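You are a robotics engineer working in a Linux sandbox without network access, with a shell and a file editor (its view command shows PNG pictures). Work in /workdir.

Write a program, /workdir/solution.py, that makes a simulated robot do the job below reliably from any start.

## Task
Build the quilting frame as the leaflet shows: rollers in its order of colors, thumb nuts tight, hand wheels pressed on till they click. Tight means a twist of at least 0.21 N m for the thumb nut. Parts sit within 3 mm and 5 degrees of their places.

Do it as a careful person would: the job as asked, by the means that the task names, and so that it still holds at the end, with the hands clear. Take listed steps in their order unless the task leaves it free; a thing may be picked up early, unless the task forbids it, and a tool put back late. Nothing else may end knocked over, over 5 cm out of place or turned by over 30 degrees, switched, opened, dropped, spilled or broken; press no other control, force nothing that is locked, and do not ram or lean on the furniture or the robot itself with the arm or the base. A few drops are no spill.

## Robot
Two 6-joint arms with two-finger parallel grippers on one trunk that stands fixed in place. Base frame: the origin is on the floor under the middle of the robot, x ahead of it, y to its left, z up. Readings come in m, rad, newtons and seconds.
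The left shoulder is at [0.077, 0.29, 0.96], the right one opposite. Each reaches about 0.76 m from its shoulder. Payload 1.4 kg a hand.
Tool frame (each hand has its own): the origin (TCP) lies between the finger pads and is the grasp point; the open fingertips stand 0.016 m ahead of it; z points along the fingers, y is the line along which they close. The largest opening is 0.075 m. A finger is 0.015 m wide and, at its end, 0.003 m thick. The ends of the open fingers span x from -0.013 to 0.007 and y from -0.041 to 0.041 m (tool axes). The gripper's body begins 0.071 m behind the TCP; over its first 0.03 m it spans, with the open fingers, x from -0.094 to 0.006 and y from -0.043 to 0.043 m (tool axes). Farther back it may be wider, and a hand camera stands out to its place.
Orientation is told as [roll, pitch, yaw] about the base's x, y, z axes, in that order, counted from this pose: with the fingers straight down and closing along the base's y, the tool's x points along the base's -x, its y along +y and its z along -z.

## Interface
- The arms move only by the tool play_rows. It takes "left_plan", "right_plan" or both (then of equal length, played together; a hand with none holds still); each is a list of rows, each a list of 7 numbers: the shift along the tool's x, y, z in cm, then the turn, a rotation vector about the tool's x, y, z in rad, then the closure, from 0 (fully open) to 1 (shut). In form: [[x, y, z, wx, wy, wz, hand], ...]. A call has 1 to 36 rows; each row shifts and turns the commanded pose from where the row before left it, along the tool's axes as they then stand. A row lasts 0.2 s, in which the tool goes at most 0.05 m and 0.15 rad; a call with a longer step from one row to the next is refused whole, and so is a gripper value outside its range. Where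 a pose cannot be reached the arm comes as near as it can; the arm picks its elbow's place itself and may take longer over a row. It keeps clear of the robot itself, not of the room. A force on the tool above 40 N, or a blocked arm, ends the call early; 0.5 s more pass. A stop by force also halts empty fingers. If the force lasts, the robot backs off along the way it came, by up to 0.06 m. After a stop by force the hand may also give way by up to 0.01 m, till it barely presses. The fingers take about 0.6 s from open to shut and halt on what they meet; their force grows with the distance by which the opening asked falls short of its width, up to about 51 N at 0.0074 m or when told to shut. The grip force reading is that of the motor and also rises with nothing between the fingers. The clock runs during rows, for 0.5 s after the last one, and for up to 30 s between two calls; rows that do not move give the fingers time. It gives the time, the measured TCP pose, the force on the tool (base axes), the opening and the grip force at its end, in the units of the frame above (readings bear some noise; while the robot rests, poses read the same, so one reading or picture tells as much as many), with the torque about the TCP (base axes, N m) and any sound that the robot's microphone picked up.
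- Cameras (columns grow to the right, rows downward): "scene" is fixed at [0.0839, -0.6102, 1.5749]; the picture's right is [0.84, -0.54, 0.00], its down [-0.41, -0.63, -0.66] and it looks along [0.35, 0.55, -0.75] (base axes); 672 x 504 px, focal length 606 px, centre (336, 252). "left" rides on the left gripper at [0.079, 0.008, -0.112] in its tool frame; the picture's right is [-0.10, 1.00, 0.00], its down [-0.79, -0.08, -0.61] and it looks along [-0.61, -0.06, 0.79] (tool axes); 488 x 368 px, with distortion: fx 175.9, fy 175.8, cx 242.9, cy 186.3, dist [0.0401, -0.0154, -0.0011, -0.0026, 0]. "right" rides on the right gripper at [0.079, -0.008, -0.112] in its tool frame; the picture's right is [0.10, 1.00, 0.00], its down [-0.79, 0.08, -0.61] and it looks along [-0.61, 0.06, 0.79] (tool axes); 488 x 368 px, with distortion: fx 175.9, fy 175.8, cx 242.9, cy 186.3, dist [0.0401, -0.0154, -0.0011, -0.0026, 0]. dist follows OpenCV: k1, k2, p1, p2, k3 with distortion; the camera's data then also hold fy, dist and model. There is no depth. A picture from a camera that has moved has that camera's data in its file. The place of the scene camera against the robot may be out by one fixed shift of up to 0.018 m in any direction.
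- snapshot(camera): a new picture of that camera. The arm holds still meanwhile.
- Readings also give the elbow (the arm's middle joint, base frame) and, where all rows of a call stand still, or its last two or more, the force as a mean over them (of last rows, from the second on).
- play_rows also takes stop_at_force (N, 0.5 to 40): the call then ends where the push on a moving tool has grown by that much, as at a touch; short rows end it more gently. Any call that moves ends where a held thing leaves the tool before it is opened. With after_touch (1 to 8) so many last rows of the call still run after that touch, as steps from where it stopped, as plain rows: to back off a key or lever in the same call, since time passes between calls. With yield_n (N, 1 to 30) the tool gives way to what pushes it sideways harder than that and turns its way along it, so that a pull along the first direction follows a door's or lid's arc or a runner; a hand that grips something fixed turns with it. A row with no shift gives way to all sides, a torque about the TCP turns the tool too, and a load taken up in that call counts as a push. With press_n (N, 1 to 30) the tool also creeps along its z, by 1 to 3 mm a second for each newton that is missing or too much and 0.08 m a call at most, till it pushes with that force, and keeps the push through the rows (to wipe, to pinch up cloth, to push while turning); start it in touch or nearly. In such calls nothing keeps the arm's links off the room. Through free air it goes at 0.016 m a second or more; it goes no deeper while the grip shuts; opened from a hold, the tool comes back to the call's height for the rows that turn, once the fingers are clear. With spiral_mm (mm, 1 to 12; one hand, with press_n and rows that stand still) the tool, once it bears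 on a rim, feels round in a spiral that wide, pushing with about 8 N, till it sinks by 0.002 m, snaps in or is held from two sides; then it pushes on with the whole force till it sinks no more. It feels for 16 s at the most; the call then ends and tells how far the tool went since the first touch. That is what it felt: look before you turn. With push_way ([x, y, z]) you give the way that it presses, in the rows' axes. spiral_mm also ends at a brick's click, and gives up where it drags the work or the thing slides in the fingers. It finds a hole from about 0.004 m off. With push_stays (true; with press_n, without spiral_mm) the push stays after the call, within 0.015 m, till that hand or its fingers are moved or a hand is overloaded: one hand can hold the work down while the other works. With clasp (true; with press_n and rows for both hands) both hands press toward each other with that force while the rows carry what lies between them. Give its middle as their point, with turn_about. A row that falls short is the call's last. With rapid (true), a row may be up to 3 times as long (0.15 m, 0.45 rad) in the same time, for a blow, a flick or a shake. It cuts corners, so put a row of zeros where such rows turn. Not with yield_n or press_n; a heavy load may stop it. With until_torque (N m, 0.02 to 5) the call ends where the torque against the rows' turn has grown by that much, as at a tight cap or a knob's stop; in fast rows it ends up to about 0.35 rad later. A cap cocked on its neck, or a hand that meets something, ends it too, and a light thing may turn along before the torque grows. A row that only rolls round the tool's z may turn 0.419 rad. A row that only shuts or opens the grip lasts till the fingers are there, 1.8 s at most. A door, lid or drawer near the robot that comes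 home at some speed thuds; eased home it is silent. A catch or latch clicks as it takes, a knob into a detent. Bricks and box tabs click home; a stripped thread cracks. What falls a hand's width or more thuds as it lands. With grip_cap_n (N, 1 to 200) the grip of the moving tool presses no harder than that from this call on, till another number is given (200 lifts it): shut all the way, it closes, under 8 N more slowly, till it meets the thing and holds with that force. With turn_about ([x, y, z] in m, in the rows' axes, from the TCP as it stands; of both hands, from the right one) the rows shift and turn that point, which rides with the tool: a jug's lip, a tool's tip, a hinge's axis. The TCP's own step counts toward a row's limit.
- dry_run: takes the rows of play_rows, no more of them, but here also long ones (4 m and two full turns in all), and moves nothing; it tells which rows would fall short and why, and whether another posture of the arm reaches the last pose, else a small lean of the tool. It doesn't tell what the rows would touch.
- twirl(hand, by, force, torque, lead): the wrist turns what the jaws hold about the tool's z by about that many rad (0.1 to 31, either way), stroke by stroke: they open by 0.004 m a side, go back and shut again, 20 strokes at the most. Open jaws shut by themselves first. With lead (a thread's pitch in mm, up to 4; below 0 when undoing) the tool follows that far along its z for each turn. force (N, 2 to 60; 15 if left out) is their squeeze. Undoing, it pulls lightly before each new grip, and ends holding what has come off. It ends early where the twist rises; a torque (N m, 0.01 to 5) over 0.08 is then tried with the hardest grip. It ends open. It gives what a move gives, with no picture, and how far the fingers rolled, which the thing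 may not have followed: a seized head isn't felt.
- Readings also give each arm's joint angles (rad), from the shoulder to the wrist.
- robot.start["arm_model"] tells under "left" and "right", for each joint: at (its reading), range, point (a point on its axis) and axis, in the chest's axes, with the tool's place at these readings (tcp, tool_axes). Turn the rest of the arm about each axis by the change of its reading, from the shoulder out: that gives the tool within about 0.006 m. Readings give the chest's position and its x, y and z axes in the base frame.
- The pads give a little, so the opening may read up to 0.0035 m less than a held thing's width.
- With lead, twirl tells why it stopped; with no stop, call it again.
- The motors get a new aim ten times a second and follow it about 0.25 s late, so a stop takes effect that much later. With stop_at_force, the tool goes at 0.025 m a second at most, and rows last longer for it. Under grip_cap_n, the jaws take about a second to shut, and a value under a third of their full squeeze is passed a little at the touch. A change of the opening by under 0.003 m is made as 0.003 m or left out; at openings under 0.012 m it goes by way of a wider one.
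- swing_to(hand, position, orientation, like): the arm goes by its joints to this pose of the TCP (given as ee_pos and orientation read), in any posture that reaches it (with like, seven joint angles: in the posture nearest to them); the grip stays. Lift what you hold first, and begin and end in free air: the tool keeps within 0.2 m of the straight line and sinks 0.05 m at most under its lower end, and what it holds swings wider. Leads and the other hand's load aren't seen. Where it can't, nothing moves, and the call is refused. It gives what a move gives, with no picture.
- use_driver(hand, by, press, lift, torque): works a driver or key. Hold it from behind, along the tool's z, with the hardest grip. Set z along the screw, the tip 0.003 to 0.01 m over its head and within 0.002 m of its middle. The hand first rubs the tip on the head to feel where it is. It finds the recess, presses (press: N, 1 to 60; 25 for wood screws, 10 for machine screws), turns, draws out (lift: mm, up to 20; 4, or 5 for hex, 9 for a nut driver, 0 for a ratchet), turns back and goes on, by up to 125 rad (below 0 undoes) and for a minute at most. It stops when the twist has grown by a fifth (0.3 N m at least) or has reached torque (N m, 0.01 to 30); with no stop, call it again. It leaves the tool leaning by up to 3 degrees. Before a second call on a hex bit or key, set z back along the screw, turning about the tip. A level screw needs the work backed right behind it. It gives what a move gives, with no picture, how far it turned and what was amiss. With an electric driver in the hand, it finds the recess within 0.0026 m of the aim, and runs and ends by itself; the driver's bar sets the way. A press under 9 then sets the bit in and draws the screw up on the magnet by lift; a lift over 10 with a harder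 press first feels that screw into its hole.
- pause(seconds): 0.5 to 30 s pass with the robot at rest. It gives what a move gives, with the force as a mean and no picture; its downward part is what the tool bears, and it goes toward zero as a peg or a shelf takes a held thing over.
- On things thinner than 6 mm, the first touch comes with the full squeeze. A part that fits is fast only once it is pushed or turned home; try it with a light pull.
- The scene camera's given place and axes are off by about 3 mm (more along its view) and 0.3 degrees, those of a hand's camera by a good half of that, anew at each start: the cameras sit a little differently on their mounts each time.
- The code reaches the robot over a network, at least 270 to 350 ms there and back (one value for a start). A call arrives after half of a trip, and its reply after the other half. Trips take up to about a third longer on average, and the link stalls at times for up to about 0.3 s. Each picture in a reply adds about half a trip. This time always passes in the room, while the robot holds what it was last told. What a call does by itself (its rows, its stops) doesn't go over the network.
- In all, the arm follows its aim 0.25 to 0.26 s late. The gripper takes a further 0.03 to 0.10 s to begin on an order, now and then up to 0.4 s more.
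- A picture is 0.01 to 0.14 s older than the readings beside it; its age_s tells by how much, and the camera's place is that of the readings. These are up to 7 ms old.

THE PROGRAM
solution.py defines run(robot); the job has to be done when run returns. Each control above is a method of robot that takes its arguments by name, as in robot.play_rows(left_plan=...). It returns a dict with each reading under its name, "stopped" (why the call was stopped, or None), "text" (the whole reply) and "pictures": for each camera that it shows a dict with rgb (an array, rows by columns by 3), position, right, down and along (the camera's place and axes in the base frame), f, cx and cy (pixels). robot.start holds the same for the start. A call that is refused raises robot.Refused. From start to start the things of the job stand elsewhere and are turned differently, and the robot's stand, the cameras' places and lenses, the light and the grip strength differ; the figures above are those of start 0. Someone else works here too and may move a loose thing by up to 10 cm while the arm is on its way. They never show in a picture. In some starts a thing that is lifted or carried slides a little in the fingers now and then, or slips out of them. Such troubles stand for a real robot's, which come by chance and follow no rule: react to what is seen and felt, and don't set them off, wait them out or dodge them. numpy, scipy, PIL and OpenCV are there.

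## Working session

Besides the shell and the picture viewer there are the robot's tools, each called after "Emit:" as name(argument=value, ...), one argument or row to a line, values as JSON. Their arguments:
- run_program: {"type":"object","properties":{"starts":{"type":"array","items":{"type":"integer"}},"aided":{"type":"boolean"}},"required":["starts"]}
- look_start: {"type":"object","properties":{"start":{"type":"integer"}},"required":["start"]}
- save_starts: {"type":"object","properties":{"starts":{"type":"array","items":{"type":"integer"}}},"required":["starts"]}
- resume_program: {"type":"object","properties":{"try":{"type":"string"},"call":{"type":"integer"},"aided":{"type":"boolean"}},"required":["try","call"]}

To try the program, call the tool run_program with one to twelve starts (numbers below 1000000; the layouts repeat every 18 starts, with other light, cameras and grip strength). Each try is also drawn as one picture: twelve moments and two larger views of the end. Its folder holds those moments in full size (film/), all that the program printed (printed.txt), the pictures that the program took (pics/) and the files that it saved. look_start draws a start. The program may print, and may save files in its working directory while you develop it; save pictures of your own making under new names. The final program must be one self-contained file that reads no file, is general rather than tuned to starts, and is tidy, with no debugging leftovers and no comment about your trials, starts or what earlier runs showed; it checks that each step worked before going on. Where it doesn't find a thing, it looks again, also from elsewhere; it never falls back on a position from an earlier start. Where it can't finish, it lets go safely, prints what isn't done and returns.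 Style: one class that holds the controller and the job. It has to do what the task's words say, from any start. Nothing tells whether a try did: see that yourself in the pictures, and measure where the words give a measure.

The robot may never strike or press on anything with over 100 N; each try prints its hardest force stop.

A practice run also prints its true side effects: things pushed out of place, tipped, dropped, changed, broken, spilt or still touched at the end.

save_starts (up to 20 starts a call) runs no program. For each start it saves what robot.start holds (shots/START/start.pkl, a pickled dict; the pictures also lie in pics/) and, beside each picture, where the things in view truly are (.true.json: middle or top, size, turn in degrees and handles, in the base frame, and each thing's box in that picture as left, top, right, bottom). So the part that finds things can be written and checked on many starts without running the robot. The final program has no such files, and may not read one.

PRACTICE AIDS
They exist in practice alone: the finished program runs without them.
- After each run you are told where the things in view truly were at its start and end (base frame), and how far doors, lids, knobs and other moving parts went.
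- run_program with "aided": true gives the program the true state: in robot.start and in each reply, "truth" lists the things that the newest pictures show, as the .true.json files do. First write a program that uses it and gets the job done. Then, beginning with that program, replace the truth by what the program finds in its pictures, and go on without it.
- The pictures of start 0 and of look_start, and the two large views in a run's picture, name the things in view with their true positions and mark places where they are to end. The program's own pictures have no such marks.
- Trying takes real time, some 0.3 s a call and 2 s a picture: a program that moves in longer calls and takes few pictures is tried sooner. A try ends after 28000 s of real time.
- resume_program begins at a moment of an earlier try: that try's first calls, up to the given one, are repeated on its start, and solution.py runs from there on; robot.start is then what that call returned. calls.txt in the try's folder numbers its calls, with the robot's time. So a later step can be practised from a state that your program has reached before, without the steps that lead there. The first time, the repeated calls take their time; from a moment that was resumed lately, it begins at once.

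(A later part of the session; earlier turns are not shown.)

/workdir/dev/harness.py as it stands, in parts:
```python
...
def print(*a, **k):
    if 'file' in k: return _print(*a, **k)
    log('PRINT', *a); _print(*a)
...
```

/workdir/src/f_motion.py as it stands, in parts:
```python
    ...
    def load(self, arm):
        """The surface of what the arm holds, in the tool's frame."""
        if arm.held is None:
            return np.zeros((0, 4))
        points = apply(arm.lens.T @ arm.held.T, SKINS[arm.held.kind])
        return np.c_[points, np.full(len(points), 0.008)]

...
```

```bash
cd /workdir && cat src/d_reach.py && cat dev/harness.py && cat dev/f.sh dev/lg.sh dev/tr.py
```

```text
# ---------------------------------------------------------------- grasps and free space

def grasps(width, height, ahead, places=(0,), flips=(0,), tilts=(0, 55), within=np.eye(4), widest=STROKE, sink=0):
    """Tool poses in a thing's frame: the fingers cross its middle plane at the height and reach ahead beyond that.

    They open no wider than widest, and go down by sink at the last, onto what the thing lies on.
    """
    return [(within @ pointing((x, 0, height(tilt)), flip, tilt) @ shift(0, 0, ahead - FINGERTIP),
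             width, widest, sink, 0.25 * min(tilt ** 2, 1) + 4 * abs(x) + 100 * sink)
            for x, flip, tilt in itertools.product(places, flips, np.arange(tilts[0], tilts[1] + 1, 5) * DEG)]


def low_grasps(width, floor, ahead, **more):
    """Grasps whose lowest corner stays at the floor height."""
    return grasps(width, lambda tilt: floor + ahead * np.cos(tilt) + 0.007 * abs(np.sin(tilt)), ahead, **more)


def grasp_table(rows):
    fields = [("pose", float, (4, 4))] + [(name, float) for name in ("width", "widest", "sink", "cost")]
    return np.array(rows, fields).view(np.recarray)


def make_grasps():
    """For each part its usual grasps, and those with the further ones that take it when it has fallen over."""
    either = dict(flips=(0, np.pi))
    usual = {
        "cheek": grasps(0.02, lambda tilt: 0.036, 0.012, places=(-0.03, 0, 0.03)),
        "rail": low_grasps(0.02, 0.003, 0.006, places=(-0.04, -0.02, 0, 0.02, 0.04), tilts=(0, 45)),
        "washer": grasps(0.022, lambda tilt: 0.001, 0.005),
        "nut": low_grasps(0.0266, 0.0035, 0.006),
        "wheel": low_grasps(0.0306, 0.003, 0.005, tilts=(-30, 55)),
    }
    for tilt in range(0, 51, 10):
        corner = shift(max(0.007 * np.cos(tilt * DEG) - MM / np.tan(max(tilt, 1) * DEG), 0), 0, 0)
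        usual["washer"] += low_grasps(0.022, 0.002, 0, tilts=(tilt, tilt), within=corner, sink=0.004)
    for color in COLORS:
        usual[color] = grasps(0.025, lambda tilt: 0, 0.006, places=(-0.04, -0.02, 0, 0.02, 0.04), tilts=(0, 45), **either)
    further = {
        "cheek": low_grasps(CHEEK_HEIGHT, 0.003, 0.006, places=both(0.029), tilts=(0, 45), **either,
                            within=inv(LIES["cheek"][1]) @ shift(0, -CHEEK_HEIGHT / 2, 0)),
        "rail": low_grasps(RAIL_HEIGHT, 0.0115, 0.004, places=(-0.03, 0, 0.03), tilts=(0, 25), **either,
                           within=inv(LIES["rail"][1]) @ shift(0, -RAIL_HEIGHT / 2, 0)),
    }
    for x in both(0.029):
        tooth = shift(x, 0, 0) @ turn(Z, 90 * DEG)
        further["cheek"] += low_grasps(0.0448, 0.0445, 0.004, tilts=(-50, 80), within=tooth, widest=0.0535)
    for kind, width in (("nut", 0.0266), ("wheel", 0.0306)):
        further[kind] = [row for within in (np.eye(4), inv(LIES[kind][-1]))
                         for row in low_grasps(width, 0.003, 0.005, tilts=(-90, 90), within=within)]
    return ({kind: grasp_table(rows) for kind, rows in usual.items()},
            {kind: grasp_table(rows + further.get(kind, [])) for kind, rows in usual.items()})


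def jaws_for(grasp, spare):
    return np.minimum(grasp.width + 2 * spare, grasp.widest)


FINGERTIP = 0.016
GRASPS, ALL_GRASPS = make_grasps()
BACKING = grasp_table(grasps(0, lambda tilt: 0, 0, tilts=(-30, 45)))
TWINS = {"cheek": turn(Z, np.array([0, np.pi])), "rail": turn(Z, np.array([0, np.pi])),
         **dict.fromkeys(ROUND, turn(Z, np.arange(0, 360, 10) * DEG)),
         **dict.fromkeys(COLORS, turn(X, np.arange(-50, 51, 10) * DEG))}
# How a fallen part may be laid down besides upright: its roll as it is let go, and the roll at which it comes to rest.
DROPS = {"cheek": [(90, 90)], "rail": [(45, 0), (90, 90)], **dict.fromkeys(("nut", "wheel"), [(20, 0), (90, 90), (105, 90)])}


def padded(solids, step, margin):
    """Surface points, each with the distance that it likes to keep from other things."""
    points = skin(solids, step)
    return np.c_[points, np.full(len(points), margin)]


FINGER_SKINS = {side: np.vstack([padded(solids[:1], 0.005, 0.005), padded(solids[1:], 0.011, 0.009)])
                for side, solids in FINGERS.items()}
HAND_SKIN = np.vstack([padded(PALM, 0.013, 0.012), padded(LENS, 0.008, 0.01)])
TIP_CORNERS = np.array(list(itertools.product((-0.006, 0.007), both(0.003), [FINGERTIP])))
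HAND_CORNERS = np.vstack([PALM[0].corners, LENS[0].corners])
LIMB_SKINS = {i: padded(solids, 0.035, 0.025) for i, solids in LIMBS.items()}
ELBOW_ROOM = np.array([0.2, 0.2, 0.35, 0.15, 0.2, 0.15])


def clearance(points, bodies, most=0.04):
    """The distance of each point from the table's plane and the nearest body; never overrated."""
    distance = np.minimum(points[:, 2] - TABLE, most)
    low = np.flatnonzero(points[:, 2] < TABLE + 0.15)
    for T, solids in bodies:
        corners = apply(T, np.vstack([solid.corners for solid in solids]))
        first, last = corners.min(0) - most, corners.max(0) + most
        near = low if last[2] < TABLE + 0.15 else np.arange(len(points))
        for k in (Y, X, Z):
            near = near[np.abs(points[near, k] - (first[k] + last[k]) / 2) < (last[k] - first[k]) / 2]
        local = apply(inv(T), points[near])
        for solid in solids:
            close = norm(local - solid.centre) < solid.radius + most
            depth = (local[close] @ solid.planes[:, :3].T + solid.planes[:, 3]).max(1)
            distance[near[close]] = np.minimum(distance[near[close]], depth)
    return distance


def room(root, angles, opening, bodies, load=np.zeros((0, 4)), extra=0):
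    """For each posture, the least distance of arm and load from the bodies, as a share of the distance liked."""
    frames = links(root, angles)
    parts = [(frames[-1], np.vstack([HAND_SKIN, load]))] + [(frames[i], points) for i, points in LIMB_SKINS.items()]
    for side, points in FINGER_SKINS.items():
        parts.append((frames[-1].copy(), points))
        parts[-1][0][:, :3, 3] += side / 2 * np.reshape(opening, (-1, 1)) * frames[-1][:, :3, Y]
    points = np.concatenate([apply(T, part[:, :3]) for T, part in parts], 1)
    liked = np.concatenate([part[:, 3] for _, part in parts]) + extra
    return (clearance(points.reshape(-1, 3), bodies).reshape(len(angles), -1) / liked).min(1)


def limits(arm):
    """The readings between which both the joints themselves and their readings stay in range."""
    return JOINT_LOW - np.minimum(arm.joints.T, 0), JOINT_HIGH - np.maximum(arm.joints.T, 0)


def comfort(arm, angles):
    """How far the postures keep from the joints' limits, as a share of what is liked."""
    low, high = limits(arm)
    return (np.minimum(angles - low, high - angles) / ELBOW_ROOM).min(-1)


def levers(root, angles, point, force, torque=0):
    """The torque that each joint gives for a force at a point and a torque, for one posture or many."""
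    return np.stack([np.sum((np.cross(point - F[..., :3, 3], force) + torque) * F[..., :3, k], -1)
                     for F, k in zip(links(root, angles), JOINT_AXES)], -1)


def longest_run(good):
    """The length and first index of the longest run of true values round a circle."""
    lengths = [np.argmin(np.r_[np.roll(good, -i), False]) for i in range(len(good))]
    return max(lengths), int(np.argmax(lengths))


HOVER, LOW_HOVER = 0.07, 0.035
GRASP_GAP, RELEASE_GAP, TURNING_GAP = 0.007, 0.005, 0.009
UP, RIGHT = np.array([0.0, 0, 1]), np.array([0.0, -1, 0])


# ---------------------------------------------------------------- the job

INVENTORY = ({"base": 1}, {"leaflet": 1, "orange": 1, "blue": 1, "cheek": 2, "rail": 2},
             {"cradle": 1, "white": 1, "strip": 1, "wheel": 3, "nut": 4, "washer": 4})
PARTS = ("base", "cheek", *COLORS, "rail", "washer", "nut", "wheel")
HOLDERS = {"washer": ("strip", (0.11, 0.008), [shift(x, 0, RIB_TOP) for x in (-0.081, -0.027, 0.027, 0.081)]),
           "white": ("cradle", (0.03, 0.07), [shift(0, y, CRADLE_AXIS) for y in SLOTS])}
CHEEK_TOP = BOARD_TOP + CHEEK_HEIGHT
RAIL_TOP = CHEEK_TOP + RAIL_HEIGHT
AXLE_HEIGHT = CHEEK_TOP - NOTCH_DEPTH + JOURNAL
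STUDS = list(itertools.product((STUD_X, -STUD_X), (STUD_Y, -STUD_Y)))
THREAD, PITCH, TIGHT = 0.006, 0.001, 0.21
BORE = 0.014


def fitting(kind, seat, entry, steps, short=0, way=UP):
    """A part's seat on the base and the poses that lead there.

    The part meets the frame at the distance entry along the way, and is let go short of the seat. Each step is that
    distance, a shift to the left (all in mm) and a roll in degrees that lifts the part's left end.
    """
    def pose(out, aside=0, roll=0):
        return nudge(seat, np.r_[(out * way - aside * RIGHT) * MM, roll * DEG, 0, 0])

    first = np.atleast_1d(steps[0])
    return Bag(kind=kind, seat=seat, way=way, goal=pose(short), rest=pose(short * (kind == "nut")),
               entry=entry * MM, rise=(entry - short + 20) * MM * way,
               approach=[pose(first[0] + out, *first[1:]) for out in (15, 7, 3)],
               steps=[pose(*np.atleast_1d(step)) for step in steps], thing=None, done=False)


def make_stages(colors):
    """The leaflet's steps; those of one stage are done with the frame at one stand.

    A roller dips its left end between the cheeks and slides up to the left one, so that its right end clears too.
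    A rail leans outward on its studs to pass the ends of the rollers.
    """
    cheeks = [fitting("cheek", shift(0, y, BOARD_TOP), 87, [92, 89, 86, 83, 79, 70, 50, 30, 12, 4, -1])
              for y in (STUD_Y, -STUD_Y)]
    rollers = [fitting(color, shift(x, 0, AXLE_HEIGHT) @ turn(Z, 90 * DEG), 18,
                       [(26, -3, -3), (22, -3, -3), (18, -3, -3), (14, -3, -3), (14, 3, -3), (10, 3, -2), (5, 0, -1), (1, -1), (-1, -1)])
               for color, x in zip(colors, NOTCHES)]
    rails = [fitting("rail", shift(0, side * STUD_Y, CHEEK_TOP), 32,
                     [37, 34, 31, 28, 24, *((out, 4.5 * side) for out in (14, 7, 2, -1.5)), -1.5]) for side in (1, -1)]
    washers = [fitting("washer", shift(x, y, RAIL_TOP), 18, [23, 20, 17, 14, 11, 8], short=8) for x, y in STUDS]
    nuts = [fitting("nut", shift(x, y, RAIL_TOP + WASHER_HEIGHT), 16, [21, 18, 15, 12, 8, 4], short=6) for x, y in STUDS]
    wheels = [fitting("wheel", shift(x, LONG_END + BORE, AXLE_HEIGHT) @ turn(X, 90 * DEG), 14, [18, 15, 13, 10, 7, 3], way=RIGHT)
              for x in NOTCHES[::-1]]
    return [cheeks, rollers, rails + washers, nuts[::2], nuts[1::2], wheels]



# ================= dev harness
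import pickle, time, json, os, sys
np.set_printoptions(precision=3, suppress=True, linewidth=200, legacy="1.25")
U = np.array([1e3]*3+[180/np.pi]*3)
LOG = open('log.txt', 'w')
def log(*a): print(*a, file=LOG, flush=True)
KIND = {'frame base':'base','side cheek':'cheek','cap rail':'rail','washer':'washer','hand wheel':'wheel','thumb nut':'nut'}
def true_pose(t):
    k = KIND.get(t['name'], t['name'].split()[0]); c = t['centre']
    T = shift(c[0], c[1], t['foot_top_z'][0]) @ turn(Z, (t['yaw']+90)*DEG)
    if k in COLORS: T = shift(*c) @ turn(Z, (t['yaw']+90)*DEG) @ shift(.0065, 0, 0)
    return k, T
class Proxy:
    def __init__(s, r, n=0): s.r = r; s.n = n; s.start = r.start; s.Refused = r.Refused; s.truth = r.start.get('truth'); s.rec = []
    def __getattr__(s, name):
        f = getattr(s.r, name)
        def call(**kw):
            s.n += 1; r = f(**kw)
            if r.get('truth'): s.truth = r['truth']
            s.rec.append((s.n, name, kw, {k: v for k, v in r.items() if k != 'pictures'}))
            extra = {k: v for k, v in r.items() if 'sound' in k or 'heard' in k}
            if r.get('stopped') or extra: log('   !!', s.n, name, r.get('stopped'), extra)
            return r
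        return call
class Dev(Builder):
    save_views = True
    def __getstate__(s): return {k: v for k, v in vars(s).items() if k not in ('robot', 'fetch', 'loose')}
    def say(s, *a): log(f'[{s.robot.n} t={s.reply.get("t",0):.0f} w={time.time()-T0:.0f}]', *a)
    def checkpoint(s, name):
        s.say('CHECKPOINT', name); st = s.__getstate__(); st.pop('views', 0); st['reply'] = {k: v for k, v in s.reply.items() if k != 'pictures'}
        pickle.dump((s.robot.n, st), open(f'ck_{name}.pkl', 'wb'))
    def note(s, r):
        super().note(r)
        if s.robot.rec: s.robot.rec[-1][3]['plant'] = {n: (posture(a.foot, a.command), a.angles, levers(a.foot, a.angles, s.reading(a)[:3,3], np.array(r[n+'_ft_force']), np.array(r[n+'_wrist_torque']))) for n, a in s.arms.items()}
    def find_again(s, t):
        s.checkpoint('lost%d' % s.robot.n); super().find_again(t); s.say('FIND', t.kind, 'lost' if t.lost else (t.T[:3,3], t.T[2,:3]), ['%.2f/%.2f' % (o.match, o.merit) for o in s.offers[:4]]); s.compare(t)
    def slide_frame(s, T):
        s.say('SLIDE', (T[:2,3], round(heading(T)/DEG)), sorted([round(m, 2) for m, _ in getattr(s, 'options', [])])[-1:]); super().slide_frame(T); s.compare(s.base)
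    def set_down(s, arm, T, R): s.say('SETDOWN', T[:3,3], T[2,:3], R[2,:3]); super().set_down(arm, T, R)
    def drag(s, t):
        s.say('DRAG', t.kind, s.pose(t)[:3,3]); s.checkpoint('drag%d' % s.robot.n); s.compare(t); r = super().drag(t); s.say('DRAGGED', r, s.pose(t)[:3,3]); s.compare(t); return r
    def plan_strokes(s, seat, bodies=None):
        p = super().plan_strokes(seat, bodies)
        if sys._getframe(1).f_code.co_name != 'tighten': return p
        s.say('STROKES', p.arm.name, 'span %.0f tilt %.0f' % ((p.begin-p.end)/DEG, np.arccos(-p.grasp.pose[2,2])/DEG)); return p
    def stroke(s, nut, plan, drag):
        s.compare(s.base); return super().stroke(nut, plan, drag)
    def feel_in(s, arm, way):
        super().feel_in(arm, way); s.say('FEEL', (inv(s.pose(s.base)) @ s.pose(arm.held))[:3,3]*1e3, [v for k, v in s.reply.items() if 'first touch' in k])
    def install(s, f):
        super().install(f); s.checkpoint('k%d' % sum(g.done for st in s.stages for g in st))
    def survey(s):
        super().survey(); s.say('lost', [t.kind for t in s.things if t.lost]); s.checkpoint('survey')
    def put(s, f):
        s.say('PUT', f.kind, f.seat[:3,3]); super().put(f); s.say('SEATED', f.kind, 'out %.1f match %.2f shown %.0f' % (s.seated[0]*1e3, *s.seated[1:])); s.compare(f.thing)
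    def snap(s, arm=None):
        v = super().snap(arm); v.n = s.robot.n; v.truth = s.robot.truth; return v
    def absorb(s, view, camera, *a):
        A = s.pose(camera); held = [(a.held, a.held.T) for a in s.arms.values() if a.held]
        super().absorb(view, camera, *a)
        s.say('look', view.n, view.arm.name if view.arm else 'scene', 'jump', gap(view.T, A)*U, ' '.join('%s%.0f/%.0f' % (t.kind[:2], t.match*10, t.shown) for t in s.things if not t.lost and t.shown > 3),
              *['held moved %s' % (gap(t.T, T)*U) for t, T in held])
        if s.save_views:
            k = 2; im = cv2.resize(view.rgb[..., ::-1].astype(np.uint8), None, fx=k, fy=k, interpolation=cv2.INTER_CUBIC)
            for e, r in view.edges:
                for p, x in zip((e.pixels+.5)*k-.5, np.abs(r)):
                    if abs(p).max() < 5000: cv2.circle(im, tuple(np.rint(p*8).astype(int)), 6, (0,255,0) if x < .5 else (0,255,255) if x < 1 else (0,0,255), -1, cv2.LINE_AA, 3)
            cv2.imwrite(f'o{view.n:04d}.jpg', im[::-1, ::-1] if view.arm else im, [1, 88])
    def steer(s, arm, T, **o):
        r = super().steer(arm, T, **o)
        s.say('  steer', arm.name[0], 'err', (gap(s.pose(arm.tool), T)*U).round(1), 'F', s.reply[arm.name+'_ft_force'], 'z %.1f' % ((s.pose(arm.tool)[2,3]-TABLE)*1e3))
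        return r
    def take(s, thing, plan):
        s.say('TAKE', thing.kind, s.pose(thing)[:3,3], plan.arm.name, 'merit %.2f' % plan.merit, plan.grasp.pose[:3,3]*1e3, 'w %.0f tilt %.0f' % (plan.grasp.width*1e3, np.arccos(-(s.pose(thing) @ plan.start @ plan.grasp.pose)[2,2])/DEG))
        super().take(thing, plan); s.compare(thing)
    def release(s, arm, *a):
        t = arm.held; s.compare(t); super().release(arm, *a)
    def set_jaws(s, openings, **o):
        super().set_jaws(openings, **o)
        s.say('  jaws', [(a.name[0], round(w, 4), a.opening, s.reply[a.name+'_gripper_force']) for a, w in openings])
    def compare(s, thing):
        c = [true_pose(t) + (t,) for t in s.robot.truth or []]; c = [x for x in c if x[0] == thing.kind]
        if c:
            P = s.pose(thing); _, T, t = min(c, key=lambda x: norm(x[1][:3,3]-P[:3,3]))
            s.say('  truth', thing.kind, 'belief-true', ((P[:3,3]-T[:3,3])*1e3).round(1), 'yaw %.1f' % (heading(P)/DEG), *[v for k, v in t.items() if k not in ('box','size','name')])
T0 = time.time()
_print = print
def print(*a, **k):
    if 'file' in k: return _print(*a, **k)
    log('PRINT', *a); _print(*a)
def upgrade(b):
    if len(b.stages) != 6: b.stages = make_stages([f.kind for f in b.stages[1]])
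    for st, new in zip(b.stages, make_stages([f.kind for f in b.stages[1]])):
        for f, g in zip(st, new): vars(f).update({k: v for k, v in vars(g).items() if k not in ('thing', 'done')})
    for a in b.arms.values(): vars(a).setdefault('grasp', None)
    for t in b.things: vars(t).setdefault('origin', t.T)
    vars(b).setdefault('halt', '')
def begin(robot, ck=None):
    if ck:
        n, st = pickle.load(open(ck, 'rb')); b = Dev.__new__(Dev); vars(b).update(st); b.robot = Proxy(robot, n)
        for a in b.arms.values(): vars(a).setdefault('trips', 5); vars(a).setdefault('way_out', None); vars(b).setdefault('heard', '')
        vars(b.table).setdefault('backdrop', [box((b.table.near, b.table.near + 0.5), both(1), (-0.03, 0), 'table'), b.table.fence[-1]]); upgrade(b)
        return b
    return Dev(Proxy(robot))
def run(robot):
    import traceback
    def miss(f):
        st = pickle.load(open(f, 'rb'))[1]; s = robot.start
        if 'left_ee_pos' in s: return sum(norm(np.subtract(s[n + '_ee_pos'], st['reply'][n + '_ee_pos'])) for n in ARMS)
        return min([norm((links(a.foot, a.angles)[-1] @ a.mount)[:3, 3] - s['pictures'][n]['position']) for n, a in st['arms'].items() if n in s['pictures']] + [0.002])
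    ck = min(CK, key=miss) if CK else None; log('CK', ck)
    b = begin(robot, ck)
    try: script(b)
    except Exception: log(traceback.format_exc()); print(traceback.format_exc()[-500:])
    finally: pickle.dump(b.robot.rec, open('rec.pkl', 'wb'))
#!/bin/bash
# f.sh RUN pattern after [nth] [width]: compact log from the nth match of pattern on
n=$(grep -nE "$2" /workdir/runs/$1/log.txt | sed -n ${4:-1}p | cut -d: -f1); b=${6:-0}
sed -n "$((n-b)),$((n+$3))p" /workdir/runs/$1/log.txt | sed -E 's/ jump \[[^]]*\].*(held moved)/ \1/; s/ t=[0-9]+ w=[0-9]+//; s/ +/ /g' | cut -c1-${5:-150}
#!/bin/bash
# lg.sh RUN [from] [count]: compact log
sed -E 's/ jump \[[^]]*\].*(held moved)/ \1/; s/ t=[0-9]+ w=[0-9]+//; s/ +/ /g' /workdir/runs/$1/log.txt | grep -v 'jump' | awk -v a=${2:-0} '{n=$1; gsub(/[^0-9]/,"",n); if ($1=="!!") n=$2; if (n=="" || n+0>=a) print}' | cut -c1-${4:-210} | head -${3:-100}
import sys,pickle
# tr.py RUN name n...
rec=pickle.load(open(f'/workdir/runs/{sys.argv[1]}/rec.pkl','rb'))
for n,name,kw,r in rec:
    if str(n) in sys.argv[3:]:
        for t in r.get('truth') or []:
            if any(s in t['name'] for s in sys.argv[2].split(',')): print(n,{k:v for k,v in t.items() if k not in('box',)})
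```

```bash
cd /workdir && grep -nE "PRINT|DRAG|SLIDE|FIND|STROKES|!!|SEATED|TAKE|SETDOWN" runs/029_start78/log.txt | sed -E 's/ t=[0-9]+ w=[0-9]+//; s/ +/ /g' | cut -c1-150 | awk 'NR>38' | head -120
```

```text
763: !! 674 play_rows stopped in row 36 (left hand): the torque grew by the amount asked; the commanded pose is now the measured one {}
770: !! 680 play_rows stopped in row 4 (left hand): the torque grew by the amount asked; the commanded pose is now the measured one {}
775:[683] SLIDE (array([ 0.508, -0.128]), -18) [1.1]
792:[705] TAKE nut [ 0.42 -0.36 0.74] right merit 1.00 [-4.226 0. 20.959] w 27 tilt 25
820:[732] SEATED nut out 0.6 match 0.77 shown 35
822:[732] STROKES right span 130 tilt 40
836:PRINT Mishap: the fingers miss a nut.
838:[749] STROKES right span 130 tilt 40
852:PRINT Mishap: the fingers miss a nut.
854:[766] STROKES right span 130 tilt 35
868:PRINT Mishap: the fingers miss a nut.
870:[783] STROKES right span 130 tilt 35
884:PRINT Mishap: the fingers miss a nut.
886:[800] STROKES right span 130 tilt 30
946:PRINT Mishap: the frame is no longer in its place.
952:[868] FIND base (array([ 0.507, -0.121, 0.74 ]), array([-0., 0., 1.])) ['0.89/1.13', '0.56/0.75']
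954:[868] STROKES right span 130 tilt 35
980: !! 896 play_rows stopped in row 27 (right hand): the torque grew by the amount asked; the commanded pose is now the measured one {}
987: !! 902 play_rows stopped in row 4 (right hand): the torque grew by the amount asked; the commanded pose is now the measured one {}
993:[905] TAKE nut [ 0.728 -0.333 0.74 ] right merit 0.64 [-8.192 0. 18.411] w 27 tilt 54
995:PRINT Mishap: the nut has moved.
997:[907] DRAG nut [ 0.736 -0.336 0.74 ]
1005:PRINT Mishap: the nut is no longer in its place.
1012:[927] FIND nut (array([ 0.719, -0.335, 0.745]), array([0.113, 0.06 , 0.992])) ['0.52/0.82', '0.56/0.81', '0.47/0.75', '0.48/0.75']
1015:[927] TAKE nut [ 0.719 -0.335 0.745] right merit 0.76 [-7.66 0. 19.147] w 27 tilt 56
1040:PRINT The nut catches on its way in.
1041: !! 951 play_rows stopped in row 3 (right hand): it sank and bears again, or is held from two sides; the commanded pose is now the measured one {
1049:PRINT Mishap: the nut does not sit in its place.
1068:[994] FIND nut lost ['0.06/0.28', '0.04/0.25']
1071:PRINT Mishap: no nut is to be found.
1094:[1039] FIND nut lost ['0.07/0.27', '0.05/0.26']
1097:PRINT Mishap: no nut is to be found.
1120:[1084] FIND nut lost ['0.04/0.26', '0.04/0.26']
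1123:PRINT Mishap: no nut is to be found.
1146:[1129] FIND nut lost ['0.03/0.26', '0.02/0.25']
1149:PRINT Mishap: no nut is to be found.
1150:PRINT Giving up: no nut is to be found.
1151:PRINT Not done: nut, wheel, wheel, wheel.
```

```bash
cd /workdir && sed -n '808,856p;993,1052p' runs/029_start78/log.txt | sed -E 's/ jump \[[^]]*\]//; s/ t=[0-9]+ w=[0-9]+//; s/ +/ /g' | cut -c1-230
```

```text
[721] look 721 right ba4/36 bl8/125 ch5/54 ch5/70 ra7/79 ra5/66 cr7/23 wh8/146 wh9/11 nu8/28 nu9/21 nu8/31 wa4/17 wa7/6 held moved [-0.006 -0.043 0.168 0.007 0.005 0.011]
[722] steer r err [ 0.9 -1.3 -0.7 -0.1 0. 0. ] F [-5.9, -0.4, 0.0] z 131.1
[723] steer r err [ 1. -1.3 1.9 -0.1 -0.1 0. ] F [3.1, 0.6, 1.6] z 130.8
[724] steer r err [ 1.5 -1.3 3.5 -0.1 -0.2 0. ] F [0.2, -0.3, 1.5] z 129.4
[725] steer r err [ 1.2 -1.3 1. -0.1 -0.2 0. ] F [-0.1, -0.2, 2.1] z 123.9
[726] steer r err [ 1. -1.4 0.1 -0.1 -0.2 0. ] F [1.0, -0.4, 1.2] z 118.9
[727] look 727 right ba4/41 bl8/92 ch5/52 ch5/77 ra7/83 ra5/62 cr6/15 wh7/126 wh9/9 nu8/26 nu9/20 nu8/31 wa6/15 wa5/6 held moved [-0.02 -0.035 0.13 0.003 -0.01 -0.023]
[728] steer r err [ 0.8 -0.9 1.5 -0. -0.2 0.1] F [1.3, -0.1, 7.2] z 116.4
[729] look 729 right ba3/41 bl8/91 ch5/53 ch5/83 ra7/82 ra5/62 cr5/13 wh7/123 wh9/9 nu8/26 nu9/20 nu8/29 wa6/13 wa6/6 held moved [ 0.01 -0.058 -0.044 0.311 0.046 0.073]
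[729] truth nut belief-true [ 2.3 -0.8 -0.2] yaw 2.1 [0.568, -0.245, 0.843] 31.0 0 [0.835, 0.852]
[730] jaws [('r', 0.0366, 0.0367, 0.2)]
[732] look 732 right ba9/44 bl8/141 ch5/58 ch6/50 ra7/66 ra6/70 cr8/51 wh9/143 wh9/11 nu7/27 nu9/21 nu8/35 wa4/10 wa5/5
[732] SEATED nut out 0.6 match 0.77 shown 35
[732] truth nut belief-true [ 0.4 -0.1 -0.3] yaw 1.9 [0.568, -0.245, 0.843] 31.0 0 [0.835, 0.852]
[732] STROKES right span 130 tilt 40
[734] look 734 right ba2/172 or7/53 bl7/25 ch5/41 ch5/169 ra5/178 ra6/54 cr6/20 wh5/25 st8/25 wh8/5 wh8/5 nu9/11 nu8/13 nu5/36 wa6/16 wa8/14
[736] steer r err [ 0.9 -0.5 0.5 0.2 0. -0.2] F [-2.6, 0.1, 1.9] z 132.9
[737] look 737 right ba2/176 or6/37 bl7/27 ch5/36 ch5/172 ra5/183 ra5/52 cr7/5 wh5/28 st9/17 nu9/9 nu2/7 nu8/9 nu6/43 wa7/17 wa6/3 wa8/16
[738] steer r err [ 0.7 0.6 3.4 0.1 0. -0. ] F [0.4, -0.5, 1.1] z 127.1
[739] steer r err [ 1.2 0.7 3.4 0.1 -0.4 0. ] F [2.1, 0.3, 0.3] z 118.3
[739] truth base belief-true [ 0.1 -1.1 -0.2] yaw -18.0 [0.511, -0.12, 0.792] -108.0 0 [0.74, 0.845]
[740] jaws [('r', 0, 0.0267, 57.4)]
[741] stroke turned 2.24 left 5.64 False [-0.19, 0.45, 0.05] drag [0. 0. 0.] moved [ 1.204 0.423 -1.903]
[742] jaws [('r', 0.0446, 0.0445, 0.0)]
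[744] look 744 right ba2/178 or7/51 bl8/27 ch5/39 ch5/158 ra5/171 ra4/37 wh5/30 st9/8 nu8/9 nu9/9 nu6/40 wa4/18 wa5/4 wa7/19
[745] steer r err [13.4 0.7 13.4 1.3 -3.5 0.2] F [-1.9, -1.8, 8.3] z 128.0
[745] truth base belief-true [-2.5 1.7 -0.2] yaw -17.8 [0.511, -0.121, 0.792] -108.0 0 [0.74, 0.845]
[746] jaws [('r', 0, 0.0, 41.7)]
PRINT Mishap: the fingers miss a nut.
[748] jaws [('r', 0.01, 0.01, 0.0)]
[749] STROKES right span 130 tilt 40
[751] look 751 right ba3/145 or4/50 bl2/26 ch2/41 ch1/163 ra1/182 ra3/55 cr6/15 wh2/25 st8/24 wh7/3 nu3/12 nu4/13 nu1/35 wa3/18 wa4/3 wa1/15
[753] steer r err [ 0.5 1.1 3.8 0.4 -0. -0. ] F [-3.9, -0.4, 1.4] z 135.8
[754] look 754 right ba2/173 or6/38 bl8/26 ch4/35 ch5/174 ra5/183 ra5/52 cr6/6 wh5/27 st8/17 nu9/10 nu8/9 nu6/41 wa6/17 wa6/4 wa7/15
[755] steer r err [ 0.1 0.6 -1.2 0.1 0.1 -0. ] F [-0.7, 1.0, 2.1] z 122.1
[756] steer r err [ 0.7 0.4 0.9 0.1 0. -0.1] F [0.0, 0.2, 2.1] z 115.5
[756] truth base belief-true [-1.7 1.4 -0.2] yaw -17.8 [0.511, -0.121, 0.792] -108.0 0 [0.74, 0.845]
[757] jaws [('r', 0, 0.0265, 58.3)]
[758] stroke turned 2.25 left 5.29 False [-0.03, 0.4, 0.06] drag [0. 0. 0.] moved [ 2.26 -1.684 -1.486]
[759] jaws [('r', 0.0446, 0.0445, 0.0)]
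[761] look 761 right ba1/167 or7/48 bl7/27 ch5/43 ch5/141 ra5/156 ra3/37 wh4/32 st9/9 nu8/9 nu9/9 nu7/38 wa5/16 wa5/3 wa7/19
[762] steer r err [16.3 3.2 13.6 1.7 -4.8 0.7] F [7.7, -1.1, 9.2] z 127.8
[762] truth base belief-true [-4.2 1.9 -0.2] yaw -18.4 [0.51, -0.121, 0.792] -109.0 0 [0.74, 0.845]
[763] jaws [('r', 0, 0.0, 44.3)]
PRINT Mishap: the fingers miss a nut.
[765] jaws [('r', 0.01, 0.01, 0.1)]
[766] STROKES right span 130 tilt 35
[768] look 768 right ba3/163 or3/54 bl0/24 ch1/47 ch1/154 ra0/174 ra1/50 cr4/19 wh1/24 st6/17 wh4/6 nu3/11 nu2/5 nu2/13 nu1/36 wa3/17 wa1/13
[770] steer r err [ 0.7 0.6 6.2 0. -0.4 0.3] F [0.1, -0.2, 1.7] z 138.2
[905] TAKE nut [ 0.728 -0.333 0.74 ] right merit 0.64 [-8.192 0. 18.411] w 27 tilt 54
[907] look 907 right nu8/45
PRINT Mishap: the nut has moved.
[907] PUT nut [-0.093 -0.1 0.089]
[907] DRAG nut [ 0.736 -0.336 0.74 ]
[907] CHECKPOINT drag907
[907] truth nut belief-true [182.3 -86.6 -88.5] yaw -1.0 [0.554, -0.249, 0.837] 10.0 0 [0.829, 0.846]
[909] look 909 right nu6/38
[910] steer r err [ 0.3 0.6 1. -0.2 -0.3 0.2] F [-0.1, -0.8, 1.5] z 46.4
[911] steer r err [ 1.7 -1.1 1.5 -0.2 -0.4 0.1] F [-8.3, 1.6, 2.8] z 36.8
[912] steer r err [ 0.9 -1. 0.1 -0.1 -0.3 0.1] F [-6.9, -0.2, 2.8] z 30.5
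[917] look 917 right nu1/41
PRINT Mishap: the nut is no longer in its place.
[919] jaws [('r', 0.01, 0.01, 0.0)]
[919] CHECKPOINT lost919
[925] look 921 right ba10/36 ch10/16 ra5/25 nu6/52 wa2/10
[925] look 923 right ba5/42 bl8/32 ch6/35 ch9/45 ra6/50 ra5/28 nu8/25 nu5/44 wa7/9 wa6/6
[925] look 925 scene ba9/176 or9/79 bl10/76 ch8/8 ch9/9 ra7/51 ra1/22 cr8/174 wh6/80 st8/64 wh10/29 wh9/27 wh9/29 nu7/19 nu4/17 nu7/20 wa9/21
[927] look 927 right nu5/34
[927] FIND nut (array([ 0.719, -0.335, 0.745]), array([0.113, 0.06 , 0.992])) ['0.52/0.82', '0.56/0.81', '0.47/0.75', '0.48/0.75']
[927] truth nut belief-true [165.2 -86.5 -83.9] yaw -3.0 [0.554, -0.249, 0.837] 10.0 0 [0.829, 0.846]
[927] PUT nut [-0.093 -0.1 0.089]
[927] TAKE nut [ 0.719 -0.335 0.745] right merit 0.76 [-7.66 0. 19.147] w 27 tilt 56
[929] look 929 right nu4/50
[931] steer r err [-0.1 1.2 -1.3 -0. 0.2 0.2] F [0.2, -0.2, 2.7] z 41.1
[932] look 932 right nu3/40
[933] steer r err [-1.1 0.7 -2.7 -0. 0.4 0.1] F [-3.4, -0.3, 2.4] z 30.2
[934] steer r err [ 0.3 -0. -1.1 0. 0.1 0.1] F [-9.7, -0.7, 2.9] z 22.2
[935] jaws [('r', 0, 0.027, 57.6)]
[937] look 937 right nu3/29 held moved [0. 0. 0. 0. 0. 0.]
[937] truth nut belief-true [166.3 -85.3 -17.8] yaw -12.9 [0.554, -0.249, 0.837] 10.0 0 [0.829, 0.846]
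[939] look 939 right ba8/206 or5/26 bl7/34 ch6/54 ch4/126 ra6/85 ra6/48 cr8/62 wh7/50 st8/78 wh7/10 wh9/19 nu2/24 nu7/16 nu9/15 wa8/22 wa8/3 wa4/3 held moved [0. 0. 0. 0. 0. 0.]
[939] look 939 right ba8/205 or4/25 bl7/34 ch6/54 ch5/126 ra6/85 ra6/49 cr8/62 wh6/50 st8/78 wh7/10 wh9/18 nu4/18 nu7/16 nu9/15 wa7/21 wa7/3 wa4/3 held moved [0. 0. 0. 0. 0. 0.]
[939] look 939 right ba8/205 or4/25 bl7/34 ch6/54 ch5/126 ra6/85 ra6/49 cr8/62 wh6/50 st8/78 wh7/10 wh9/18 nu4/18 nu7/16 nu9/15 wa7/21 wa7/3 wa4/3 held moved [0. 0. 0. 0. 0. 0.]
[939] HELD nut [(-4.1, array([0., 0., 0., 0., 0., 0.])), (-1.8, array([0., 0., 0., 0., 0., 0.])), (-1.7, array([0., 0., 0., 0., 0., 0.]))]
[939] look 939 right ba8/205 or4/26 bl7/36 ch6/54 ch5/125 ra6/86 ra6/46 cr8/64 wh7/49 st8/79 wh8/9 wh9/19 nu4/18 nu8/15 nu9/16 wa8/22 wa8/3 wa4/3 held moved [0. 0. 0. 0. 0. 0.]
[940] steer r err [-1.5 -0.8 -1.9 0.2 0.3 -0.1] F [-0.3, -0.7, 1.9] z 134.1
[941] steer r err [-0.4 -0.9 -0.5 0.2 0.1 -0.2] F [0.3, -0.7, 1.9] z 131.5
[942] look 942 right ba7/214 or4/25 bl7/31 ch6/53 ch5/130 ra6/85 ra4/34 cr8/64 wh6/36 st9/81 wh7/9 wh9/19 nu2/25 nu9/9 nu9/10 wa8/22 wa8/3 wa6/4 held moved [0. 0. 0. 0. 0. 0.]
[943] steer r err [-0.5 -1.1 -1.2 -0.1 0.2 0. ] F [0.5, -0.6, 2.5] z 127.8
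[944] steer r err [ 0.9 -1. 0.6 -0.2 -0.2 0.2] F [-2.9, -0.4, 5.9] z 126.6
[945] steer r err [ 2.9 -0.7 2.3 -0. -0.7 -0. ] F [-4.5, -0.3, 7.9] z 125.3
[946] steer r err [ 4.3 -0.2 4.4 0.2 -1.4 -0. ] F [-5.6, -3.0, 12.2] z 124.4
[947] steer r err [ 7.1 1.2 6.4 0.4 -2.5 -0.1] F [-4.7, -1.5, 9.6] z 122.3
[948] look 948 right ba7/212 or3/26 bl7/31 ch7/56 ch5/139 ra6/87 ra4/27 cr9/71 wh7/31 st9/83 wh7/9 wh8/17 nu7/24 nu10/11 nu9/11 wa7/24 wa6/5 wa5/4 held moved [ 0.116 -5.078 4.576 -3.186 -0.247 -0.141]
[949] steer r err [ 8.4 2.8 7. 0.8 -2.8 -0. ] F [3.3, 1.9, -1.2] z 124.9
[950] look 950 right ba7/220 or4/24 bl7/28 ch6/54 ch5/132 ra6/85 ra3/31 cr9/62 wh7/28 st9/80 wh9/7 wh9/18 nu9/4 nu9/23 nu10/12 nu9/13 wa7/24 wa8/4 wa5/4 held moved [ 0.004 -0.159 1.204 -0.314 -0.028 -0.081]
PRINT The nut catches on its way in.
 !! 951 play_rows stopped in row 3 (right hand): it sank and bears again, or is held from two sides; the commanded pose is now the measured one {}
[952] look 952 right ba5/227 or4/26 bl7/24 ch7/54 ch3/132 ra6/80 ra4/24 cr8/70 wh6/24 st8/83 wh8/6 wh8/15 nu8/9 nu6/19 nu9/13 nu5/13 wa5/21 wa7/4 held moved [ 0.001 0.596 -0.121 0.6 0.033 -0.066]
[952] FEEL [-80.931 -88.163 90.177] [[0.0015, 0.0015, -0.0112]]
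[952] truth nut belief-true [-153.5 75.4 1.1] yaw 19.5 [0.549, -0.251, 0.837] 10.0 0 [0.829, 0.846]
[953] jaws [('r', 0.0366, 0.0367, 0.0)]
[955] look 955 right ba7/166 or7/48 bl8/48 ch6/57 ch5/103 ra6/94 ra6/66 cr8/72 wh5/64 st8/68 wh8/13 wh9/19 wh8/3 nu9/7 nu1/47 nu8/17 nu8/19 wa7/24 wa4/4 wa7/5
[957] look 957 right ba6/148 or3/72 bl5/57 ch4/33 ch6/82 ra5/107 ra6/57 cr7/38 wh2/75 wh5/12 nu1/30 nu3/15 nu2/29 wa2/3 wa1/4
[959] look 959 right ba2/138 or2/71 bl3/110 ch3/39 ch6/95 ra7/146 ra4/46 cr3/33 wh1/76 nu3/25 nu0/29 nu2/16 nu1/43 wa1/5 wa2/4
PRINT Mishap: the nut does not sit in its place.
[959] CHECKPOINT lost959
[965] look 961 right ba3/134 or4/89 bl3/54 ch4/29 ch4/14 ra1/42 ra2/45 cr8/131 wh2/44 wh10/23 nu3/31 nu2/14 wa3/23 wa3/4
[965] look 963 right ba4/112 or3/77 bl5/37 ch5/28 ch6/81 ra5/114 ra4/49 cr6/3 wh2/63 nu2/12 nu2/32 wa1/26 wa2/3 wa1/4
```

```bash
cd /workdir && cat dev/ov.py | head -30; python3 dev/ov.py 029_start78 4 250 150 480 400 0.8 737 744 907 909 917 927 932 937 && echo ok
```

```text
import sys,cv2,glob,os,numpy as np
# ov.py DIR cols x0 y0 w h scale n... : crops of overlays ('p' prefix: raw picture); n may be RUN:n
d=sys.argv[1];cols,x,y,w,h=map(int,sys.argv[2:7]);s=float(sys.argv[7]);ims=[]
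if os.path.exists('v/a.png'): os.remove('v/a.png')
for n in sys.argv[8:]:
    if ':' in n: d,n=n.split(':')
    if n[0]=='p': im=cv2.imread(f'runs/{d}/r{int(n[1:]):04d}.png');im=cv2.resize(im,None,fx=2,fy=2,interpolation=cv2.INTER_CUBIC)
    else: im=cv2.imread(f'runs/{d}/o{int(n):04d}.jpg')
    im=cv2.resize(im[y:y+h,x:x+w],(int(w*s),int(h*s)),interpolation=cv2.INTER_CUBIC);cv2.putText(im,n,(4,16),0,.55,(0,255,255),1);ims.append(im)
while len(ims)%cols: ims.append(ims[0]*0)
cv2.imwrite('v/a.png',np.vstack([np.hstack(ims[i:i+cols]) for i in range(0,len(ims),cols)]))
ok
```

View /workdir/v/a.png

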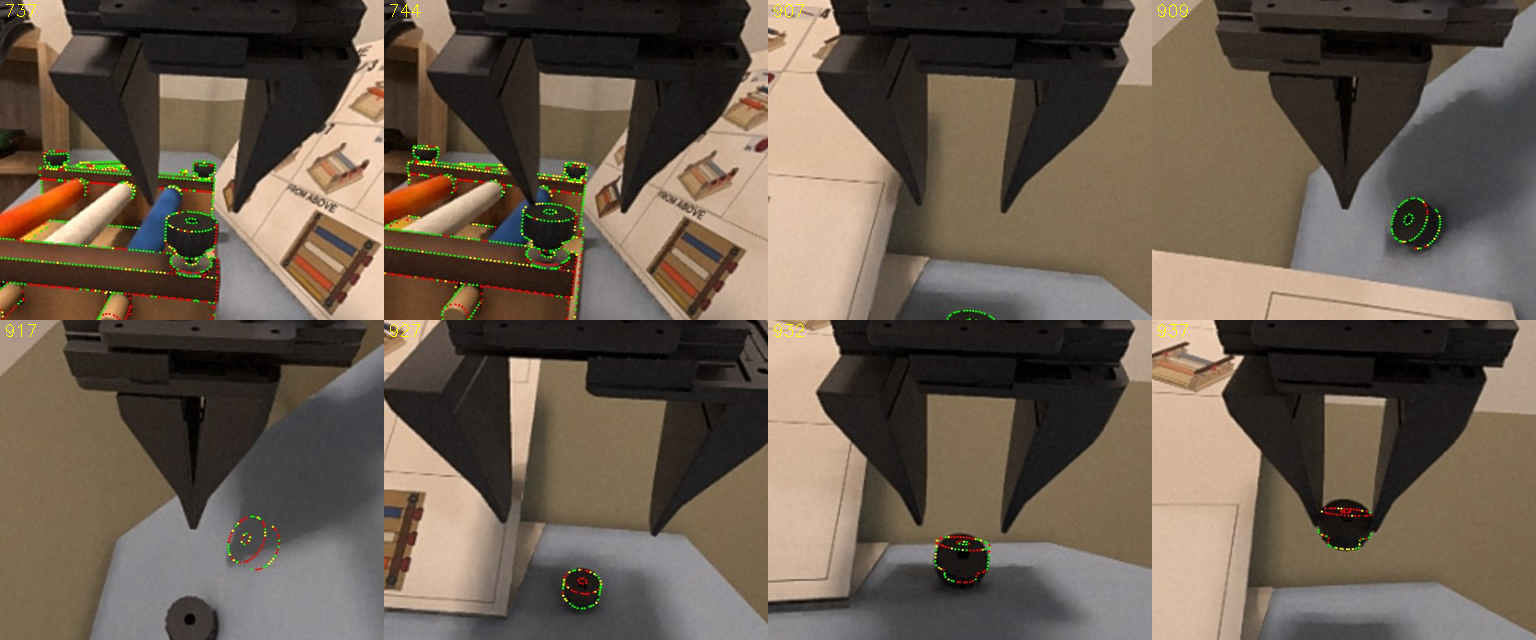

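```bash
cd /workdir && grep -nE "PRINT|DRAG|FIND|SETDOWN|TAKE nut" runs/029_start76/log.txt | sed -E 's/ t=[0-9]+ w=[0-9]+//; s/ +/ /g' | cut -c1-170 | head -40; echo; python3 - <<'E'
import pickle,numpy as np
np.set_printoptions(precision=3,suppress=True,linewidth=200)
rec=pickle.load(open('runs/029_start78/rec.pkl','rb'))
for n,name,kw,r in rec:
    if 741<=n<=745 and name=='play_rows':
        rows=np.array(kw['right_plan']); print(n,len(rows),{k:v for k,v in kw.items() if 'plan' not in k}, r['t'], r['right_ee_pos'], r['right_ft_force']); print('  cmd',r['plant']['right'][0],'act',r['plant']['right'][1], 'tau', r['plant']['right'][2])
        if n==743: print(rows[:, :6].round(2))
E
```

```text
336:PRINT The rail catches on its way in.
354:PRINT The rail catches on its way in.
372:PRINT The rail catches on its way in.
394:PRINT The rail catches on its way in.
395:PRINT Mishap: the rail does not go in.
396:[305] SETDOWN [ 0.542 -0.197 0.74 ] [0. 0. 1.] [0. 0. 1.]
444:PRINT The rail catches on its way in.
466:PRINT The rail catches on its way in.
591:PRINT The washer catches on its way in.
657:PRINT The washer catches on its way in.
667:[515] DRAG nut [ 0.776 -0.422 0.74 ]
675:PRINT Mishap: the nut is no longer in its place.
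682:[536] FIND nut (array([ 0.747, -0.404, 0.74 ]), array([-0.013, -0.011, 1. ])) ['0.75/1.07', '0.50/0.74', '0.13/0.44', '0.11/0.42']
684:[536] DRAG nut [ 0.747 -0.404 0.74 ]
692:PRINT Mishap: the nut is no longer in its place.
699:[556] FIND nut (array([ 0.713, -0.377, 0.747]), array([-0.042, 0.814, 0.579])) ['0.58/0.85', '0.53/0.84', '0.47/0.72', '0.14/0.45']
701:[556] DRAG nut [ 0.713 -0.377 0.747]
709:PRINT Mishap: the nut is no longer in its place.
716:[576] FIND nut (array([ 0.682, -0.373, 0.757]), array([-0.033, 0.014, -0.999])) ['0.75/0.97', '0.31/0.60', '0.25/0.53', '0.14/0.36']
735:[598] TAKE nut [ 0.44 -0.424 0.74 ] right merit 1.00 [-7.071 0. 19.763] w 27 tilt 45
894:[752] TAKE nut [ 0.578 -0.426 0.74 ] right merit 1.00 [-3.42 0. 20.929] w 27 tilt 20
917:PRINT The nut catches on its way in.
1003:[853] TAKE nut [ 0.513 -0.419 0.74 ] right merit 1.00 [-4.226 0. 20.959] w 27 tilt 25
1007:PRINT Mishap: the nut is no longer in its place.
1013:[868] FIND nut (array([ 0.578, -0.402, 0.74 ]), array([-0.023, 0.018, 1. ])) ['0.70/0.99', '0.58/0.84', '0.28/0.59', '0.26/0.57']
1016:[868] TAKE nut [ 0.578 -0.402 0.74 ] right merit 0.92 [-4.226 0. 20.959] w 27 tilt 23
1175:[1020] TAKE nut [ 0.682 -0.373 0.757] right merit 0.86 [-8.426 0. -1.617] w 27 tilt 48
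1184:[1030] SETDOWN [ 0.427 -0.373 0.753] [-1. -0. 0.] [-1. -0. 0.]
1196:[1038] TAKE nut [ 0.432 -0.373 0.753] right merit 0.97 [-7.66 0. 19.147] w 27 tilt 40
1326:[1172] SETDOWN [ 0.432 -0.193 0.74 ] [0. 0. 1.] [0. 0. 1.]
1367:PRINT The wheel catches on its way in.
1395:[1240] SETDOWN [ 0.432 -0.193 0.74 ] [0. 0. 1.] [0. 0. 1.]
1434:PRINT The wheel catches on its way in.
1461:[1302] SETDOWN [ 0.432 -0.193 0.74 ] [0. 0. 1.] [0. 0. 1.]
1515:PRINT The quilting frame is built.

741 19 {'until_torque': 0.357} 1828.7 [0.5702, -0.2447, 0.852] [-0.1, -0.9, 1.2]
  cmd [ 0.248  0.985 -0.637 -0.496 -0.663 -1.138] act [ 0.247  0.979 -0.637 -0.509 -0.66  -1.094] tau [-0.404 -0.069  0.241  0.534 -0.285  0.378]
742 3 {} 1830.5 [0.5696, -0.2439, 0.8504] [-3.3, -1.1, 0.4]
  cmd [ 0.248  0.985 -0.637 -0.496 -0.663 -1.138] act [ 0.248  0.98  -0.633 -0.505 -0.661 -1.13 ] tau [-0.365  0.227  0.824  0.831 -0.105  0.182]
743 20 {} 1835.5 [0.5818, -0.2444, 0.8562] [6.5, -0.9, 9.2]
  cmd [-0.03   1.032 -0.726 -0.424  0.667  1.244] act [-0.031  1.037 -0.762 -0.427  0.678  1.236] tau [-0.861 -5.154 -3.938 -1.56   0.545  0.151]
[[ 0.07 -0.02  0.04 -0.05 -0.   -0.06]
 [ 0.07 -0.02  0.04 -0.05 -0.   -0.06]
 [ 0.1  -0.04  0.13 -0.08 -0.   -0.09]
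 [ 0.08 -0.03  0.12 -0.08 -0.   -0.09]
 [ 0.07 -0.02  0.11 -0.08 -0.   -0.09]
 [ 0.05 -0.02  0.09 -0.08 -0.   -0.09]
 [ 0.03 -0.01  0.08 -0.08 -0.   -0.09]
 [ 0.02 -0.01  0.06 -0.08 -0.   -0.09]
 [-0.   -0.01  0.05 -0.08 -0.   -0.09]
 [-0.02 -0.01  0.03 -0.08 -0.   -0.09]
 [-0.04 -0.01  0.02 -0.08 -0.   -0.09]
 [-0.05 -0.01  0.   -0.08 -0.   -0.09]
 [-0.07 -0.01 -0.01 -0.08 -0.   -0.09]
 [-0.09 -0.02 -0.03 -0.08 -0.   -0.09]
 [-0.1  -0.02 -0.04 -0.08 -0.   -0.09]
 [-0.12 -0.03 -0.06 -0.08 -0.   -0.09]
 [-0.13 -0.04 -0.08 -0.08 -0.   -0.09]
 [-0.14 -0.05 -0.09 -0.08 -0.   -0.09]
 [-0.16 -0.07 -0.1  -0.08 -0.   -0.1 ]
 [ 0.    0.    0.    0.    0.    0.  ]]
745 5 {} 1838.4 [0.5854, -0.244, 0.86] [-1.9, -1.8, 8.3]
  cmd [-0.028  1.015 -0.696 -0.428  0.66   1.256] act [-0.034  1.018 -0.734 -0.461  0.69   1.251] tau [-0.859 -3.95  -1.831  0.24   0.402 -0.121]
```

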